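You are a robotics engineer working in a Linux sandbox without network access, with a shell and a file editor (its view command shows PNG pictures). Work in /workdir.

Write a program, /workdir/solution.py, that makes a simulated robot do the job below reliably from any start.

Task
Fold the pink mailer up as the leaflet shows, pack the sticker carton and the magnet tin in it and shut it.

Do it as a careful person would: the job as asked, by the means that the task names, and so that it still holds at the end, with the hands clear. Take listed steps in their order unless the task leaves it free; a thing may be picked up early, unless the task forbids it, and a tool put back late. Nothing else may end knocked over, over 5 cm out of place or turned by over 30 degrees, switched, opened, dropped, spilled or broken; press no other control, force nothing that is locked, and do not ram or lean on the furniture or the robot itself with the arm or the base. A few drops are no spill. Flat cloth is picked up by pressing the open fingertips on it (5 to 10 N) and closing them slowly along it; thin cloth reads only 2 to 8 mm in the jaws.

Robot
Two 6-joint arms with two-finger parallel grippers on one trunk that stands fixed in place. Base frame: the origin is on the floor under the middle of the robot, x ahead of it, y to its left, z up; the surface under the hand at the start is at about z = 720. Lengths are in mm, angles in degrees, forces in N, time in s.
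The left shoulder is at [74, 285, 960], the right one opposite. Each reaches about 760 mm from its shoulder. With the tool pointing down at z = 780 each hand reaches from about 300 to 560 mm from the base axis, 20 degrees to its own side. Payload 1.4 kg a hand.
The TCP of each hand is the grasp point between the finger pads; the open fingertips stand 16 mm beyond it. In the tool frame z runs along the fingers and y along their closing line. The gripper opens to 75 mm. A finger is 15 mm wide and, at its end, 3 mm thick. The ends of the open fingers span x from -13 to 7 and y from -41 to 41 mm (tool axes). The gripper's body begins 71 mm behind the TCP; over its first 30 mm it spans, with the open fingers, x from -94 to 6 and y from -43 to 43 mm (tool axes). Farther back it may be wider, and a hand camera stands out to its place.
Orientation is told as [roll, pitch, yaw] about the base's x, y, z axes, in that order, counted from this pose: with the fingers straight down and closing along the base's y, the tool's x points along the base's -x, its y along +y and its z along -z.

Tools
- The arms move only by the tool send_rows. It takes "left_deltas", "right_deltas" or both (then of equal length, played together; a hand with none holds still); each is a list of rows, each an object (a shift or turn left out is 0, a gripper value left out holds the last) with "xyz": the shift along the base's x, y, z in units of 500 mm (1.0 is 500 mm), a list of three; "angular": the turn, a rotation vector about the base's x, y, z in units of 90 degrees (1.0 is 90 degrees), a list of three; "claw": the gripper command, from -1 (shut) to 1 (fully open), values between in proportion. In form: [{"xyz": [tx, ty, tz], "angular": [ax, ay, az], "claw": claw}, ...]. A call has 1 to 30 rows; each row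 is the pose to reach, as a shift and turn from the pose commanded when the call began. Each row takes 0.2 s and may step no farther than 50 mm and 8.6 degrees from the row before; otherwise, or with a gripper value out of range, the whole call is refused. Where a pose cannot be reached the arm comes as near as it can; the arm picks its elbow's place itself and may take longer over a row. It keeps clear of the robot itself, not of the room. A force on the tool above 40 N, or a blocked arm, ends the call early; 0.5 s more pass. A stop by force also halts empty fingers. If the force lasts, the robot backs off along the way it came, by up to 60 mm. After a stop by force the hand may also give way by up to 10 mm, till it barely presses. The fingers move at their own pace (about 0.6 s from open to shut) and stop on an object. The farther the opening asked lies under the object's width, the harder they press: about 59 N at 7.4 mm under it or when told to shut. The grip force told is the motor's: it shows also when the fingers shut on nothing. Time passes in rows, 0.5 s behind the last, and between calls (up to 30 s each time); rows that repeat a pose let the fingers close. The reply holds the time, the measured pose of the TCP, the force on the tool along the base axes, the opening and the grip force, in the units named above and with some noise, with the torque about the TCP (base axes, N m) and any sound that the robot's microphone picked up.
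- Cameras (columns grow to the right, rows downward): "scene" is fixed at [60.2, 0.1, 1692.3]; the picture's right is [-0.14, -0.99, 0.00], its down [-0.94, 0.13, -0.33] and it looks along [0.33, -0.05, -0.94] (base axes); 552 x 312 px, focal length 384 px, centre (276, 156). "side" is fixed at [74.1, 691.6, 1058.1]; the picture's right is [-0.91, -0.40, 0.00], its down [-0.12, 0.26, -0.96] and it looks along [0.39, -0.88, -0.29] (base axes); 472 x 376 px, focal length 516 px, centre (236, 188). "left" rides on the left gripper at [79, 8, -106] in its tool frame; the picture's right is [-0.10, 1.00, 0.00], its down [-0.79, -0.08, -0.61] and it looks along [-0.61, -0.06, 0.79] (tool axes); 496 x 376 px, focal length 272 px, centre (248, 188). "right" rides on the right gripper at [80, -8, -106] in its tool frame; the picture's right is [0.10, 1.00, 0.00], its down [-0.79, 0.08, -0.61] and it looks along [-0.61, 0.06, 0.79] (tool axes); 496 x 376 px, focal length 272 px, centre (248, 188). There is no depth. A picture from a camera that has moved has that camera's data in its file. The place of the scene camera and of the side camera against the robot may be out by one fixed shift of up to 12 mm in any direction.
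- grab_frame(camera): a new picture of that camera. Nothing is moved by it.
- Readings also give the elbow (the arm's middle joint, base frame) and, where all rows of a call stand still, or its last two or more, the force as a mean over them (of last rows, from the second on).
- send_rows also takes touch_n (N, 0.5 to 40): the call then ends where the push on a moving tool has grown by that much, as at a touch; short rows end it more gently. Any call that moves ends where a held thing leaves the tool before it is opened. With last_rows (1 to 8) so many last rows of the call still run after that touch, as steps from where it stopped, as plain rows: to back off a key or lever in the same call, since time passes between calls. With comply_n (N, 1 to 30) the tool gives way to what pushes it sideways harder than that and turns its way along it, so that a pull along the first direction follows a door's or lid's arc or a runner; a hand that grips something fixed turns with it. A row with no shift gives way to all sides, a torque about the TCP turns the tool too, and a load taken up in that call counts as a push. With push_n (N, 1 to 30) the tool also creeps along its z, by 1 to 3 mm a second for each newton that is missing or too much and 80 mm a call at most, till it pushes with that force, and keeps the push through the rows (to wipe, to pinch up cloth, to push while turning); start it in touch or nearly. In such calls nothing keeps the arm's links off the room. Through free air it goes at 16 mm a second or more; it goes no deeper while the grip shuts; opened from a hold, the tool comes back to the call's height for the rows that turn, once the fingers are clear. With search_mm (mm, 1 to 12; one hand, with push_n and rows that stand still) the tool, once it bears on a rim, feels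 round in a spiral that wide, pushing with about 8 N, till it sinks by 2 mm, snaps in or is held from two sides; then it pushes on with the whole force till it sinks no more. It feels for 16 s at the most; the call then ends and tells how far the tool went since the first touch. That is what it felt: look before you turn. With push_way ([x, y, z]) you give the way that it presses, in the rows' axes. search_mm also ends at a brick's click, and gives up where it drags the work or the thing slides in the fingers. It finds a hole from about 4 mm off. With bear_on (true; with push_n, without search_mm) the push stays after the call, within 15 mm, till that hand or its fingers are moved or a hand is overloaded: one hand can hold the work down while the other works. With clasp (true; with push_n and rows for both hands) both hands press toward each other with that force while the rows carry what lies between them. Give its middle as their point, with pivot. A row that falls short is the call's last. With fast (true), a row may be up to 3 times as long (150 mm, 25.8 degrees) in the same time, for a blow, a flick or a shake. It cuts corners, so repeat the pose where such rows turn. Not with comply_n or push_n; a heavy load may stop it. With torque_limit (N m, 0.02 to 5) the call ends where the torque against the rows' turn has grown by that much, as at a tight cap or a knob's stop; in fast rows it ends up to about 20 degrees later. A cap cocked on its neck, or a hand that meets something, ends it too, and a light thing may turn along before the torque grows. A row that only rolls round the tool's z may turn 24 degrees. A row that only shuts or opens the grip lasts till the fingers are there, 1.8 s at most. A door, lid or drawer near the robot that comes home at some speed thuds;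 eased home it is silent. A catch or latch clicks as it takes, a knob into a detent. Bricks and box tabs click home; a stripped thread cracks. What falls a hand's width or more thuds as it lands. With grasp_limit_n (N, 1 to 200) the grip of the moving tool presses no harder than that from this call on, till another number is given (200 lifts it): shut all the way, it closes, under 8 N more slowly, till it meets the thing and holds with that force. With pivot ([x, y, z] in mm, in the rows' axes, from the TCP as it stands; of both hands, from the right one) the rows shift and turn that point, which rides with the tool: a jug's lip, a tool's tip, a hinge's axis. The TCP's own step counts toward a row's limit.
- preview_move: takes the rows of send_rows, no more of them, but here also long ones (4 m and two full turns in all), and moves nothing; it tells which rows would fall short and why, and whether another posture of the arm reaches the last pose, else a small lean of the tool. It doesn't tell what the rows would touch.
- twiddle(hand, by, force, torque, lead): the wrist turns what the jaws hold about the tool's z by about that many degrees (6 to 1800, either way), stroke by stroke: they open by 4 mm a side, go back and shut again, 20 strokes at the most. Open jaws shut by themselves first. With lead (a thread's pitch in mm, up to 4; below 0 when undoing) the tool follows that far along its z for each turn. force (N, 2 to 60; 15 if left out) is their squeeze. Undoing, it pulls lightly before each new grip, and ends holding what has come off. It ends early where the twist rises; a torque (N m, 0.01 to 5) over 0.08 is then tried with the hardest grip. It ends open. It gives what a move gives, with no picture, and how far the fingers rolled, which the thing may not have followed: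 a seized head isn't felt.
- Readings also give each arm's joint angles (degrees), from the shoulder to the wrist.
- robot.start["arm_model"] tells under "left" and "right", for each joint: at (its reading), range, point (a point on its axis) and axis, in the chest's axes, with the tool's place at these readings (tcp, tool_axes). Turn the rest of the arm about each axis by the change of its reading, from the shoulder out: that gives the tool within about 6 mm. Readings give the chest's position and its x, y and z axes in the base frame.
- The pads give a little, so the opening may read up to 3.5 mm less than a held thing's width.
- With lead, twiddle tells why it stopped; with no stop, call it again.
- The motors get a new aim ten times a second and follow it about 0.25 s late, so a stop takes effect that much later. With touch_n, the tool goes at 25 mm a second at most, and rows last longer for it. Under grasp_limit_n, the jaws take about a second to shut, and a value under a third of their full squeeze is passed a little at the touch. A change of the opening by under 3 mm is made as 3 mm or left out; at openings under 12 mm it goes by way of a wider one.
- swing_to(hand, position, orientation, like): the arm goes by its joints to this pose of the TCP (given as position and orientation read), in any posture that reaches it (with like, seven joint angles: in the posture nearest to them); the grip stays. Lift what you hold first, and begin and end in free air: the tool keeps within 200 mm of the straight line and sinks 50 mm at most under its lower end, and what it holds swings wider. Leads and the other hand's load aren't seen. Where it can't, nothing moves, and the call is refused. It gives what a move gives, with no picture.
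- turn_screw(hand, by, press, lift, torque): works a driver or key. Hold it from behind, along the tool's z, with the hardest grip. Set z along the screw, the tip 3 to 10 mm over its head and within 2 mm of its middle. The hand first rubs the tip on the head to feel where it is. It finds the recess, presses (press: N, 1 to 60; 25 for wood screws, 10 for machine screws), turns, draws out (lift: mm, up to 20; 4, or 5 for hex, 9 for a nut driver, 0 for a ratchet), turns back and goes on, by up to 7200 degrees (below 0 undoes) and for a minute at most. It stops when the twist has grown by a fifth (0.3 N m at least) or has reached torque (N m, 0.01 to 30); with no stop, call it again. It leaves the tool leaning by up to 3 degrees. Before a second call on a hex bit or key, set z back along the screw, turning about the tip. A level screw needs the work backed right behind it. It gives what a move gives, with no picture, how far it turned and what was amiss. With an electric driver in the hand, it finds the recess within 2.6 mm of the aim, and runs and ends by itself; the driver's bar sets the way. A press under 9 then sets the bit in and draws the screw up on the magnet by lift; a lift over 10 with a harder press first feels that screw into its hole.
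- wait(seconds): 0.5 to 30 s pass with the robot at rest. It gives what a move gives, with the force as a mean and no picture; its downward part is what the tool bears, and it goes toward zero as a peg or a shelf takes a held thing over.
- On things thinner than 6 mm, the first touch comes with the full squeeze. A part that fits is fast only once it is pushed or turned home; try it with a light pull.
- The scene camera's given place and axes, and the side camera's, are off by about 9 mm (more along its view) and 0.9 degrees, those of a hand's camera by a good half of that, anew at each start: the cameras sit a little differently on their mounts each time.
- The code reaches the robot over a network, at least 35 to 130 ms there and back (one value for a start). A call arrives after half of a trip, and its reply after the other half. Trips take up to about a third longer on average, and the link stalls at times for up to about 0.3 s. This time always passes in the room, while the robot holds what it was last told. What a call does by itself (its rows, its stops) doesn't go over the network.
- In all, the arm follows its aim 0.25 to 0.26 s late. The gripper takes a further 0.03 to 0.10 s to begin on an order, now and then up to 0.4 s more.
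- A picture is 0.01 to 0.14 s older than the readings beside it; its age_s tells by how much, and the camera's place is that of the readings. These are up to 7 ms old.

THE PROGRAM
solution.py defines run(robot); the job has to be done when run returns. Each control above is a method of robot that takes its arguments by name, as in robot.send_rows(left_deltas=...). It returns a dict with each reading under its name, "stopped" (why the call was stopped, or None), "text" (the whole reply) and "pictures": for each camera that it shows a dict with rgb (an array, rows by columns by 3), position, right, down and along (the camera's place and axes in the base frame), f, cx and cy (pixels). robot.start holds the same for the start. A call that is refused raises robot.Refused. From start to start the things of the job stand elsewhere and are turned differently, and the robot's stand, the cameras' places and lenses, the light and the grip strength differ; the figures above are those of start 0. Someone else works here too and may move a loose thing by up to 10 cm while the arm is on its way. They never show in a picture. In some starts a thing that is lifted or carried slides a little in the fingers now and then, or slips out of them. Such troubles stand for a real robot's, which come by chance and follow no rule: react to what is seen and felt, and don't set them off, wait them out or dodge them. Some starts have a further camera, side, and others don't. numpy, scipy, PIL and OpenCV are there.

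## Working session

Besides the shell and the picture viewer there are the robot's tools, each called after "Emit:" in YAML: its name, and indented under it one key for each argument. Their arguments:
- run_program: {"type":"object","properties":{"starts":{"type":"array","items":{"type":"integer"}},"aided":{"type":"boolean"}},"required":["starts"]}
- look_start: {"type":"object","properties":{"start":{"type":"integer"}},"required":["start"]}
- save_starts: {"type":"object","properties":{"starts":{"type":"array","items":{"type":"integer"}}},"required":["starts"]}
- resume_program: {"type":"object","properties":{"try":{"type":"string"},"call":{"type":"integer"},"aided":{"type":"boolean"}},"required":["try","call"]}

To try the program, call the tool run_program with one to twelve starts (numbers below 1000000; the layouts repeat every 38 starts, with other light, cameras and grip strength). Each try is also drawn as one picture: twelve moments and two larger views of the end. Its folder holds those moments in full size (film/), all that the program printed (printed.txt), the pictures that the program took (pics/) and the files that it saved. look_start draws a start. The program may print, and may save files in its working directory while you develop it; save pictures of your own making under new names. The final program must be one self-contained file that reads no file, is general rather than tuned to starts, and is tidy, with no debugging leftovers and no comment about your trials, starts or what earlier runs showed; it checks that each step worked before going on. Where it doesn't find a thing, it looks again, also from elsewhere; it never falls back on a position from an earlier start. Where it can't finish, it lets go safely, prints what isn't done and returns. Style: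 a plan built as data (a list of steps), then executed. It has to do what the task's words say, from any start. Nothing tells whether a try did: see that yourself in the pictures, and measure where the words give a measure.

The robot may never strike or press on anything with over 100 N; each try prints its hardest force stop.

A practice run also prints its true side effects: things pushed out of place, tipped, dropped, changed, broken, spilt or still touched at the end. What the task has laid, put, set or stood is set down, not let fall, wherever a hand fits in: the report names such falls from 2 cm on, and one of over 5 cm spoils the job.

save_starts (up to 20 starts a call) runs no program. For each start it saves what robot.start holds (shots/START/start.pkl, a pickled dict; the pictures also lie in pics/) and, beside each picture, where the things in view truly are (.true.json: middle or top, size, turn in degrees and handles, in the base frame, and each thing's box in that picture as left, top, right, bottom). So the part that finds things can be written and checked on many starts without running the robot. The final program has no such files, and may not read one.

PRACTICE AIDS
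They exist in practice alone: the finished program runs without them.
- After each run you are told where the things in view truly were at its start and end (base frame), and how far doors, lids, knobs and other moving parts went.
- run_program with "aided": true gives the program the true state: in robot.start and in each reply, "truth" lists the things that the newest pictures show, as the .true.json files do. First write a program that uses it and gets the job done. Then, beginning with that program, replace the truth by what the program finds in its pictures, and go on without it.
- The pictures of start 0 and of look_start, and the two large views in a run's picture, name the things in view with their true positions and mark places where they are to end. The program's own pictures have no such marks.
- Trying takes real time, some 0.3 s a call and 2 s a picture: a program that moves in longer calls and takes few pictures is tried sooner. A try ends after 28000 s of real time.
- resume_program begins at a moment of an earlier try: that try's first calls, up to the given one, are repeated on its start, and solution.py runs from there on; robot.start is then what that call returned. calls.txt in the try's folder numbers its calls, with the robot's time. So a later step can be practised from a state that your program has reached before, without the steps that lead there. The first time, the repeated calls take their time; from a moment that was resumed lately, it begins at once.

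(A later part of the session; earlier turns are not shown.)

Emit:
resume_program:
  try: "027_start19"
  call: 144
  aided: true

```text
start 19: the program ran to its end; ended at 247 s after 26 calls; force stops 0; side effects: none; picture: runs/028_start19/film.png
truly, at the start (base frame, mm): pink mailer middle [436.0, -38.0, 721.0], turned -84.0 degrees; sticker carton middle [576.0, 327.0, 728.0], turned -65.0 degrees; pink mailer inside top [440.0, -37.0, 723.0], turned -84.0 degrees; magnet tin middle [585.0, -243.0, 728.0], turned -157.0 degrees; pink mailer left front ear middle [339.0, 67.0, 721.0], turned to -0.0 degrees (shut 90.0, open 0.0); pink mailer left inner wall middle [415.0, 149.0, 721.0], turned to 0.0 degrees (shut 90.0, open 0.0); pink mailer left wall top middle [418.0, 117.0, 721.0], turned to 0.0 degrees (shut 90.0, open 0.0); pink mailer left outer wall middle [422.0, 85.0, 721.0], turned to -0.0 degrees (shut 90.0, open 0.0); pink mailer front wall middle [351.0, -47.0, 721.0], turned to -0.0 degrees (shut 90.0, open 0.0); pink mailer left back ear middle [507.0, 86.0, 721.0], turned to 0.0 degrees (shut 90.0, open 0.0); pink mailer back wall middle [521.0, -28.0, 721.0], turned to -0.0 degrees (shut 90.0, open 0.0); pink mailer left lid wing middle [594.0, 85.0, 721.0], turned to 0.0 degrees (shut 90.0, open 0.0); pink mailer right front ear middle [365.0, -161.0, 721.0], turned to 0.0 degrees (shut 90.0, open 0.0); pink mailer right outer wall middle [450.0, -160.0, 721.0], turned to -0.0 degrees (shut 90.0, open 0.0); pink mailer right inner wall middle [457.0, -225.0, 721.0], turned to 0.0 degrees (shut 90.0, open 0.0); pink mailer lid middle [605.0, -19.0, 721.0], turned to 0.0 degrees (shut 90.0, open 0.0)
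truly, at the end (base frame, mm): pink mailer middle [427.0, -18.0, 722.0], turned -4.0 degrees; sticker carton middle [576.0, 327.0, 728.0], turned -65.0 degrees; pink mailer inside top [428.0, -14.0, 723.0], turned -4.0 degrees; magnet tin middle [585.0, -243.0, 728.0], turned -157.0 degrees; pink mailer left lid wing middle [330.0, 77.0, 832.0], turned to 0.1 degrees (shut 90.0, open 0.0); pink mailer tuck flap middle [435.0, 94.0, 908.0], turned to 4.4 degrees (shut 90.0, open 0.0); pink mailer front wall middle [423.0, -76.0, 751.0], turned to 85.4 degrees (shut 90.0, open 0.0); pink mailer left front ear middle [312.0, -83.0, 748.0], turned to -36.3 degrees (shut 90.0, open 0.0); pink mailer lid middle [434.0, 70.0, 831.0], turned to -5.6 degrees (shut 90.0, open 0.0); pink mailer left back ear middle [318.0, 55.0, 748.0], turned to -5.5 degrees (shut 90.0, open 0.0); pink mailer right front ear middle [532.0, -99.0, 748.0], turned to -36.3 degrees (shut 90.0, open 0.0); pink mailer left outer wall middle [305.0, -9.0, 721.0], turned to -0.0 degrees (shut 90.0, open 0.0); pink mailer back wall middle [432.0, 45.0, 750.0], turned to 76.6 degrees (shut 90.0, open 0.0); pink mailer left wall top middle [272.0, -7.0, 721.0], turned to 0.1 degrees (shut 90.0, open 0.0); pink mailer left inner wall middle [240.0, -5.0, 722.0], turned to -0.0 degrees (shut 90.0, open 0.0); pink mailer right lid wing middle [537.0, 63.0, 832.0], turned to 0.0 degrees (shut 90.0, open 0.0)
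truly, parts that move: pink mailer left front ear turns from 90 (shut) to 0 (open) degrees: -0 at the start, -74.4 to -0 on the way, -36.3 at the end; pink mailer left inner wall turns from 90 (shut) to 0 (open) degrees: 0 at the start, 0 to 0 on the way, -0 at the end; pink mailer left wall top turns from 90 (shut) to 0 (open) degrees: 0 at the start, 0 to 0.1 on the way, 0.1 at the end; pink mailer left outer wall turns from 90 (shut) to 0 (open) degrees: -0 at the start, -0.1 to -0 on the way, -0 at the end; pink mailer front wall turns from 90 (shut) to 0 (open) degrees: -0 at the start, -0 to 160.1 on the way, 85.4 at the end; pink mailer left back ear turns from 90 (shut) to 0 (open) degrees: 0 at the start, -18.5 to 0.1 on the way, -5.5 at the end; pink mailer back wall turns from 90 (shut) to 0 (open) degrees: -0 at the start, -0.1 to 143.3 on the way, 76.6 at the end; pink mailer left lid wing turns from 90 (shut) to 0 (open) degrees: 0 at the start, 0 to 0.1 on the way, 0.1 at the end
[146]  box [427.0, -18.0, 721.0] yaw -4.0 tilt 0 bw=14 fw=86 lbe=0 lfe=-36 llw=0 low=-0 lwt=0 l=58 rfe=-36 rlw=0 row=0 tf=4
   sweep -0 r 52 f 0.0 rad 1.3 box [427.0, -18.0, 721.0] yaw -4.0 tilt 0 bw=14 fw=86 lfe=-36 l=58 rfe=-36 tf=4
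   sweep 10 r 51 f 1.6 rad -0.5 box [427.0, -18.0, 721.0] yaw -4.0 tilt 0 bw=22 fw=86 lfe=-36 l=58 rfe=-36 tf=4
   sweep 22 r 50 f 2.8 rad 0.1 box [427.0, -18.0, 721.0] yaw -4.0 tilt 0 bw=31 fw=86 lfe=-36 l=58 rfe=-36 tf=4
   sweep 33 r 48 f 3.9 rad 0.7 box [427.0, -18.0, 721.0] yaw -4.0 tilt 0 bw=41 fw=86 lfe=-36 l=58 rfe=-36 tf=4
   sweep 50 r 47 f 4.3 rad 0.8 box [427.0, -18.0, 721.0] yaw -4.0 tilt 0 bw=54 fw=86 lfe=-36 l=58 rfe=-36 tf=4
   sweep 63 r 45 f 5.4 rad 1.7 box [427.0, -18.0, 721.0] yaw -4.0 tilt 0 bw=65 fw=86 lfe=-36 l=57 rfe=-36 tf=4
   sweep 79 r 44 f 6.1 rad 0.3 box [427.0, -18.0, 721.0] yaw -4.0 tilt 0 bw=79 fw=86 lfe=-36 l=36 rfe=-36 tf=4
   sweep 96 r 44 f 6.6 rad -0.2 box [427.0, -18.0, 721.0] yaw -4.0 tilt 0 bw=95 fw=86 lfe=-36 l=14 rfe=-36 tf=4
   sweep 115 r 43 f 6.4 rad -0.7 box [427.0, -18.0, 721.0] yaw -4.0 tilt 0 bw=113 fw=86 lfe=-36 l=-11 rfe=-36 tf=4
   sweep 134 r 44 f 6.3 rad -0.4 box [427.0, -18.0, 721.0] yaw -4.0 tilt 0 bw=130 fw=86 lfe=-36 l=-35 rfe=-36 tf=4
   sweep 141 r 44 f 11.0 rad -0.1 box [427.0, -18.0, 721.0] yaw -4.0 tilt 0 bw=137 fw=86 lbe=-4 lfe=-36 l=-43 rbe=-4 rfe=-36 tf=4
   sweep 147 r 43 f 13.6 rad -0.0 box [427.0, -18.0, 721.0] yaw -4.0 tilt 0 bw=142 fw=86 lbe=-13 lfe=-36 l=-49 rbe=-13 rfe=-36 tf=4
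   sweep 149 r 43 f 15.8 rad -0.2 box [427.0, -18.0, 721.0] yaw -4.0 tilt 0 bw=143 fw=86 lbe=-18 lfe=-36 l=-50 rbe=-18 rfe=-36 tf=4
[162]  box [427.0, -18.0, 721.0] yaw -4.0 tilt 0 bw=77 fw=86 lbe=-6 lfe=-36 llw=0 low=-0 lwt=0 l=-6 rbe=-6 rfe=-36 row=-0 tf=4
[165]  box [427.0, -18.0, 722.0] yaw -4.0 tilt 0 bw=77 fw=85 lbe=-6 lfe=-36 llw=0 low=-0 lwt=0 l=-6 rfe=-36 rlw=0 row=0 tf=4
[170]  seen [427.  -17.9] -3.5 front=85 back=75 lid=-4 tuck=4 lfe=-38 lbe=-4 rfe=-36 rbe=-5 share 0.85 n 871
     true box [427.0, -18.0, 722.0] yaw -4.0 tilt 0 bw=77 fw=85 lbe=-6 lfe=-36 l=-6 rfe=-36 tf=4
== checkpoint 170 back t=246.6
```

```bash
cd /workdir && ls && wc -l src/*.py dev/*.py
```

```text
dev
pics
runs
shots
solution.py
src
src_old
start0
v
  136 src/10_geometry.py
  289 src/20_vision.py
  249 src/30_arms.py
  103 src/40_calibrate.py
  117 src/50_job.py
   67 src/60_folding.py
   32 dev/base0.py
   22 dev/cal_a.py
   35 dev/cal_b.py
   38 dev/cal_c.py
   19 dev/dev_geo.py
   19 dev/dev_tab.py
   14 dev/e1.py
   42 dev/e10.py
   59 dev/e11.py
   30 dev/e12.py
   29 dev/e13.py
   12 dev/e14.py
   17 dev/e2.py
   19 dev/e3.py
   21 dev/e4.py
   21 dev/e5.py
   24 dev/e6.py
   23 dev/e7.py
   31 dev/e8.py
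   37 dev/e9.py
   77 dev/harness.py
   23 dev/kfit.py
   18 dev/kin0.py
   11 dev/mont.py
   51 dev/util.py
 1685 total
```

```bash
cd /workdir && cat src/10_geometry.py src/30_arms.py
```

```text
import cv2
import numpy as np
from scipy.optimize import least_squares
from scipy.spatial.distance import cdist
from scipy.spatial.transform import Rotation

# ---------------------------------------------------------------- frames

TABLE_Z = 720.0
UP = np.array([0.0, 0.0, 1.0])
TOOL_DOWN = np.diag([-1.0, 1.0, -1.0])
HANDS = ("left", "right")


def unit(v):
    v = np.asarray(v, float)
    return v / np.linalg.norm(v)


def turn(axis, degrees):
    return cv2.Rodrigues(unit(axis) * np.radians(degrees))[0]


def frame(rotation=None, position=(0, 0, 0)):
    result = np.eye(4)
    if rotation is not None:
        result[:3, :3] = rotation
    result[:3, 3] = position
    return result


def inverse(f):
    return frame(f[:3, :3].T, -f[:3, :3].T @ f[:3, 3])


def apply(f, points):
    return np.asarray(points, float) @ f[:3, :3].T + f[:3, 3]


def twist(x):
    """The frame given by a rotation vector in degrees and a shift."""
    return frame(cv2.Rodrigues(np.radians(np.asarray(x[:3], float)))[0], x[3:6])


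def turn_about(point, axis, degrees):
    rotation = turn(axis, degrees)
    return frame(rotation, point - rotation @ np.asarray(point, float))


def on_table(x, y, yaw):
    return frame(turn(UP, yaw), (x, y, TABLE_Z))


def yaw_of(f):
    return np.degrees(np.arctan2(f[1, 0], f[0, 0]))


def wrap(degrees):
    return (degrees + 180.0) % 360.0 - 180.0


# ---------------------------------------------------------------- the mailer
# The mailer's frame lies on the table under the middle of its floor, with x
# along its long side and y toward the lid. Outlines are those of the flat blank.

CARD = 2.6
FLOOR_X, FLOOR_Y, WALL = 93.1, 56.5, 59.2
EAR_X, EAR_END = 89.9, 142.2
TOP_X, INNER_X, INNER_END = 152.3, 159.2, 217.0
LID_Y, TUCK_Y, TUCK_END = 115.7, 225.3, 278.0
WING_X, WING_END = 82.0, 131.7
SLOT_X, SLOT_Y = (84.3, 88.7), (18.0, 42.0)


def mirrored(points, sx=1, sy=1):
    return [(sx * x, sy * y) for x, y in points]


def both_halves(points):
    return points + mirrored(points, sx=-1)[::-1]


def mailer_panels():
    """name: (parent, a point of the hinge, the way from the hinge into the panel, outline)."""
    notch = [(10 * np.sin(a), -LID_Y + 10 * np.cos(a)) for a in np.radians([90, 68, 45, 22, 1])]
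    corner = [(58.5 + 19 * np.cos(a), TUCK_END - 19 + 19 * np.sin(a)) for a in np.radians([0, 22, 45, 68, 90])]
    panels = {
        "floor": (None, None, None, both_halves([(FLOOR_X, -FLOOR_Y), (FLOOR_X, FLOOR_Y)])),
        "front": ("floor", (0, -FLOOR_Y), (0, -1), both_halves([(EAR_X, -FLOOR_Y), (EAR_X, -LID_Y)] + notch)),
        "back": ("floor", (0, FLOOR_Y), (0, 1), both_halves([(EAR_X, FLOOR_Y), (EAR_X, LID_Y)])),
        "lid": ("back", (0, LID_Y), (0, 1), both_halves([(WING_X, LID_Y), (WING_X, TUCK_Y)])),
        "tuck": ("lid", (0, TUCK_Y), (0, 1), both_halves([(77.5, TUCK_Y)] + corner)),
    }
    ear = [(EAR_X, 59.8), (138.5, 60.6), (EAR_END, 64.5), (EAR_END, 97.8), (117.3, 111.8), (EAR_X, 113.8)]
    wing = [(WING_X, 117.8), (94, 120.7), (104, 127.2), (113.8, 136.6), (123.7, 151), (WING_END, 164),
            (WING_END, 200.8), (WING_X, 218.3)]
    for s, side in ((-1, "left"), (1, "right")):
        def strip(x0, y0, x1, y1):
            return mirrored([(x0, -y0), (x1, -y1), (x1, y1), (x0, y0)], s)
        panels[side + " outer"] = ("floor", (s * FLOOR_X, 0), (s, 0), strip(FLOOR_X, 58, TOP_X, 58))
        panels[side + " top"] = (side + " outer", (s * TOP_X, 0), (s, 0), strip(TOP_X, 54.8, INNER_X, 54.6))
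        panels[side + " inner"] = (side + " top", (s * INNER_X, 0), (s, 0), strip(INNER_X, 54.6, INNER_END, 51.8))
        panels[side + " front ear"] = ("front", (s * EAR_X, 0), (s, 0), mirrored(ear, s, -1))
        panels[side + " back ear"] = ("back", (s * EAR_X, 0), (s, 0), mirrored(ear, s))
        panels[side + " wing"] = ("lid", (s * WING_X, 0), (s, 0), mirrored(wing, s))
    return panels


PANELS = mailer_panels()
SLOTS = [mirrored([(SLOT_X[0], SLOT_Y[0]), (SLOT_X[1], SLOT_Y[0]), (SLOT_X[1], SLOT_Y[1]), (SLOT_X[0], SLOT_Y[1])],
                  sx, sy) for sx in (-1, 1) for sy in (-1, 1)]


NAMES = list(PANELS)


class Mailer:
    """Where the mailer lies and how far each crease is folded, named by the panel beyond it."""

    def __init__(self, place, angles=None):
        self.place = place
        self.angles = dict.fromkeys(NAMES[1:], 0.0) | (angles or {})

    def but(self, angles=None, place=None):
        return Mailer(self.place if place is None else place, self.angles | (angles or {}))

    def frames(self):
        """For each panel, the frame that takes it from the flat blank to where it is."""
        frames = {"floor": self.place}
        for name, angle in self.angles.items():
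            parent, hinge, way, _ = PANELS[name]
            frames[name] = frames[parent] @ turn_about((*hinge, CARD / 2), (way[1], -way[0], 0), angle)
        return frames

    def outlines(self):
        return [apply(f, [(x, y, CARD / 2) for x, y in PANELS[name][3]]) for name, f in self.frames().items()]

# ---------------------------------------------------------------- the arms

JOINT_RANGE = np.array([[-148, 173], [-88, 118], [20, 175], [-88, 88], [2, 178], [-118, 118]], float)
JOINT_STIFFNESS = np.array([80, 80, 80, 10, 10, 10]) * 1000.0
JOINT_FRICTION = np.array([4, 5, 4, 1, 0.7, 0.5])
UPPER_ARM, FOREARM, FOREARM_RISE, WRIST = 264.0, 245.0, 60.0, 74.0
WRIST_TO_TCP = np.array([44.0, 0.0, 166.3])
TIP = np.array([0.5, 0.0, 16.0])
FULL_WIDTH = 75.0


class Trouble(Exception):
    """A step that could not be done."""


def spin(axis, degrees):
    """A turn about one of the three coordinate axes."""
    c, s = np.cos(np.radians(degrees)), np.sin(np.radians(degrees))
    i, j = (axis + 1) % 3, (axis + 2) % 3
    rotation = np.eye(3)
    rotation[i, i], rotation[i, j], rotation[j, i], rotation[j, j] = c, -s, s, c
    return rotation


def arm_links(side, q):
    """The frames of turret, upper arm, forearm, wrist, hand and tool; side is 1 on the left and -1 on the right."""
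    steps = (((60, 300 * side, 960), 2, -side * q[0]), ((20, 0, 0), 1, q[1]), ((0, 0, UPPER_ARM), 1, q[2]),
             ((-FOREARM_RISE, 0, FOREARM), 1, q[3]), ((0, 0, WRIST), 0, side * (90 - q[4])))
    links = [np.eye(4)]
    for shift, axis, angle in steps:
        links.append(links[-1] @ frame(spin(axis, angle), shift))
    roll = spin(2, -side * q[5])
    return links[1:] + [links[-1] @ frame(roll, roll @ WRIST_TO_TCP)]


def arm_joints(side, tool):
    """The joint angles that put the tool there, or None beyond the arm's length."""
    x, z = tool[:3, 0], tool[:3, 2]
    wrist = apply(tool, -WRIST_TO_TCP) - (60, 300 * side, 960)
    heading = np.arctan2(wrist[1], wrist[0])
    out, across = np.array([np.cos(heading), np.sin(heading), 0]), np.array([-np.sin(heading), np.cos(heading), 0])
    pitch = np.arctan2(z @ out, z[2]) % (2 * np.pi)
    inward = np.cos(pitch) * out - np.sin(pitch) * UP
    roll = np.arctan2(np.cross(z, inward) @ x, inward @ x)
    r, h = wrist @ out - WRIST * np.sin(pitch) - 20, wrist[2] - WRIST * np.cos(pitch)
    a, b, d = UPPER_ARM, np.hypot(FOREARM, FOREARM_RISE), np.hypot(r, h)
    if not 60 < d < a + b:
        return None
    shoulder = np.arctan2(r, h) - np.arccos((a * a + d * d - b * b) / (2 * a * d))
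    elbow = np.pi - np.arccos((a * a + b * b - d * d) / (2 * a * b)) + np.arctan2(FOREARM_RISE, FOREARM)
    return np.degrees([-side * heading, shoulder, elbow, pitch - shoulder - elbow,
                       np.pi / 2 + side * np.arcsin(np.clip(z @ across, -1, 1)), -side * roll])


HAND_BALLS = np.array([(-70, 18, -92, 27), (-70, -18, -92, 27), (-18, 18, -92, 27), (-18, -18, -92, 27), (-44, 0, -122, 44),
                       (-44, 0, -166, 50), (86, 0, -116, 28), (35, 0, -105, 16)], float)
FINGER_BALLS = np.array([(0, 2, 8, 8), (-8, 3, -10, 15), (-20, 8, -34, 20), (-12, 12, -58, 19), (-42, 12, -52, 19),
                        (-72, 12, -62, 19)], float)


def arm_balls(side, q, width):
    """The arm as balls: middle and radius."""
    links = arm_links(side, q)
    hand = np.vstack([HAND_BALLS] + [(FINGER_BALLS + (0, width / 2, 0, 0)) * (1, s, 1, 1) for s in (-1, 1)])
    joints = [links[1][:3, 3], links[2][:3, 3], apply(links[2], (-60, 0, 50)), links[3][:3, 3], links[4][:3, 3]]
    limbs = [(*(a + (b - a) * k / n), radius) for a, b, radius, n in zip(joints, joints[1:], (50, 50, 40, 48), (7, 2, 6, 2))
             for k in range(n)]
    return np.vstack([np.column_stack([apply(links[-1], hand[:, :3]), hand[:, 3]]), limbs])


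def tool_at(tip, pointing, camera_side):
    """The tool's frame with the middle of the fingertips at a point."""
    z = unit(pointing)
    x = unit(camera_side - z * np.dot(camera_side, z))
    rotation = np.column_stack([x, np.cross(z, x), z])
    return frame(rotation, tip - rotation @ TIP)


def shifted(f, shift):
    return frame(f[:3, :3], f[:3, 3] + shift)


def between(a, b, share):
    rotation = cv2.Rodrigues(cv2.Rodrigues(b[:3, :3] @ a[:3, :3].T)[0] * share)[0] @ a[:3, :3]
    return frame(rotation, a[:3, 3] + share * (b[:3, 3] - a[:3, 3]))


def apart(a, b):
    """The distance and the angle between two frames."""
    cosine = (np.trace(b[:3, :3] @ a[:3, :3].T) - 1) / 2
    return np.linalg.norm(b[:3, 3] - a[:3, 3]), np.degrees(np.arccos(np.clip(cosine, -1, 1)))


class Arm:
    """One arm: what it reads, what it was told, and how the truth differs from both."""

    def __init__(self, name, start):
        self.name, self.side = name, 1 if name == "left" else -1
        self.offsets, self.shift = np.zeros(6), np.zeros(3)
        self.read(start)
        self.command, self.opening = self.reading, FULL_WIDTH
        self.mount = inverse(self.reading) @ Picture(start["pictures"][name]).camera

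    def read(self, reply):
        rotation = Rotation.from_euler("xyz", reply[self.name + "_orientation"], degrees=True).as_matrix()
        self.reading = frame(rotation @ TOOL_DOWN, reply[self.name + "_position"])
        self.width = reply[self.name + "_width"]
        self.force = np.array(reply[self.name + "_ft_force"])

    def at_joints(self, q):
        return shifted(arm_links(self.side, q + self.offsets)[-1], self.shift)

    def as_true(self, tool):
        q = arm_joints(self.side, tool)
        return tool if q is None else self.at_joints(q)

    def joints_for(self, pose):
        q = arm_joints(self.side, shifted(pose, -self.shift))
        return None if q is None else q - self.offsets

    @property
    def pose(self):
        return self.as_true(self.reading)

    @property
    def aim(self):
        return self.as_true(self.command)

    @property
    def tip(self):
        return apply(self.pose, TIP)

    def balls(self, pose=None, width=None):
        q = self.joints_for(self.pose if pose is None else pose)
        return arm_balls(self.side, q + self.offsets, self.width if width is None else width) + (*self.shift, 0)

    def levers(self, q):
        tip = apply(self.at_joints(q), TIP)
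        return np.array([apply(self.at_joints(q + 0.01 * step), TIP) - tip for step in np.eye(6)]) / np.radians(0.01)

    def pressing(self, pose, force):
        """The aim at which the soft arm, held at a pose, presses with a force at its fingertips."""
        q = self.joints_for(pose)
        if q is None:
            raise Trouble(f"the {self.name} hand cannot reach")
        return self.at_joints(q + np.degrees(self.levers(q) @ force / JOINT_STIFFNESS))

    def push(self):
        """The force with which the fingertips press, told by how far the joints lag."""
        q = self.joints_for(self.pose)
        torques = np.radians(self.joints_for(self.aim) - q) * JOINT_STIFFNESS
        return np.linalg.lstsq(self.levers(q) / JOINT_FRICTION[:, None], torques / JOINT_FRICTION, rcond=None)[0]

    def margin(self, pose):
        """How many degrees the joints stay inside their ranges at a true pose."""
        q = self.joints_for(pose)
        return -90.0 if q is None else min((q - JOINT_RANGE[:, 0]).min(), (JOINT_RANGE[:, 1] - q).min())


class Rig:
    """Moves the hands along true poses and takes pictures with true camera places."""

    def __init__(self, robot):
        self.robot = robot
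        self.arms = {name: Arm(name, robot.start) for name in HANDS}
        self.scene_fix, self.levels = np.eye(4), {}

    def take(self, reply):
        for arm in self.arms.values():
            arm.read(reply)
        return reply

    def move(self, paths, step=40.0, swing=8.0, hold=0, **options):
        """Plays {hand: [pose or (pose, opening), ...]} together. Tells why it stopped early, or None."""
        legs = max(len(path) for path in paths.values())
        now = {name: (self.arms[name].aim, self.arms[name].opening) for name in paths}
        rows = {name: [] for name in paths}
        for leg in range(legs):
            goals = {name: path[min(leg, len(path) - 1)] for name, path in paths.items()}
            goals = {name: goal if isinstance(goal, tuple) else (goal, now[name][1]) for name, goal in goals.items()}
            gaps = np.array([apart(now[name][0], goals[name][0]) for name in paths])
            count = max(1, int(np.ceil((gaps / (step, swing)).max() - 1e-3)))
            for name in paths:
                (a, open_a), (b, open_b) = now[name], goals[name]
                rows[name] += [(between(a, b, share), open_a + share * (open_b - open_a))
                               for share in np.arange(1, count + 1) / count]
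            now = goals
        for name in paths:
            rows[name] += rows[name][-1:] * hold
            if min(self.arms[name].margin(pose) for pose, _ in rows[name]) < -3:
                raise Trouble(f"the {name} hand cannot reach")
        for first in range(0, len(rows[name]), 30):
            stopped = self.send({name: rows[name][first:first + 30] for name in paths}, options)
            if stopped:
                return stopped
        return None

    def travel(self, hand, poses, opening):
        """Takes a hand through some poses by its joints, and lets it come to rest."""
        arm = self.arms[hand]
        path, joints = [], [arm.joints_for(pose) for pose in [arm.aim] + poses]
        for a, b in zip(joints, joints[1:]):
            fine = [arm.at_joints(a + share * (b - a)) for share in np.linspace(0, 1, 9)]
            count = int(8 * max((np.array(apart(p, q)) / (45, 8)).max() for p, q in zip(fine, fine[1:]))) + 1
            path += [(arm.at_joints(a + (k + 1) / count * (b - a)), opening) for k in range(count)]
        return self.move({hand: path}, step=48, swing=8.4, hold=1)

    def send(self, rows, options):
        deltas, ends = {}, {}
        for name, poses in rows.items():
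            arm = self.arms[name]
            deltas[name + "_deltas"] = []
            for pose, opening in poses:
                goal = arm_links(arm.side, arm.joints_for(pose))[-1]
                swing = Rotation.from_matrix(goal[:3, :3] @ arm.command[:3, :3].T).as_rotvec(degrees=True)
                deltas[name + "_deltas"].append({"xyz": ((goal[:3, 3] - arm.command[:3, 3]) / 500).tolist(),
                                                 "angular": (swing / 90).tolist(),
                                                 "claw": float(np.clip(2 * opening / FULL_WIDTH - 1, -1, 1))})
            ends[name] = (goal, opening)
        reply = self.take(self.robot.send_rows(**deltas, **options))
        for name, (goal, opening) in ends.items():
            arm = self.arms[name]
            short = f"{name} hand out of reach" in reply["text"]
            arm.command = arm.reading if reply["stopped"] or short or "push_n" in options else goal
            arm.opening = opening
        return reply["stopped"]

    def settle(self, goals, within=0.8, tries=3):
        """Trims the commands of hands in free air till they truly stand at their goals."""
        for _ in range(tries):
            errors = {name: goal[:3, 3] - self.arms[name].pose[:3, 3] for name, goal in goals.items()}
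            errors = {name: error for name, error in errors.items() if np.linalg.norm(error) > within}
            if not errors:
                break
            self.move({name: [frame(goals[name][:3, :3], self.arms[name].aim[:3, 3] + error)]
                       for name, error in errors.items()})

    def look(self, name):
        picture = Picture(self.robot.grab_frame(camera=name)["pictures"][name], self.levels.get(name))
        if name in self.arms:
            picture.camera = self.arms[name].pose @ self.arms[name].mount
            hide_gripper(picture, self.arms[name].pose, self.arms[name].width, 6)
        else:
            picture.camera, picture.slack = self.scene_fix @ picture.camera, (0.05, 1.0)
        for arm in self.arms.values():
            if arm.name != name:
                hide_balls(picture, arm.balls())
        return picture
```

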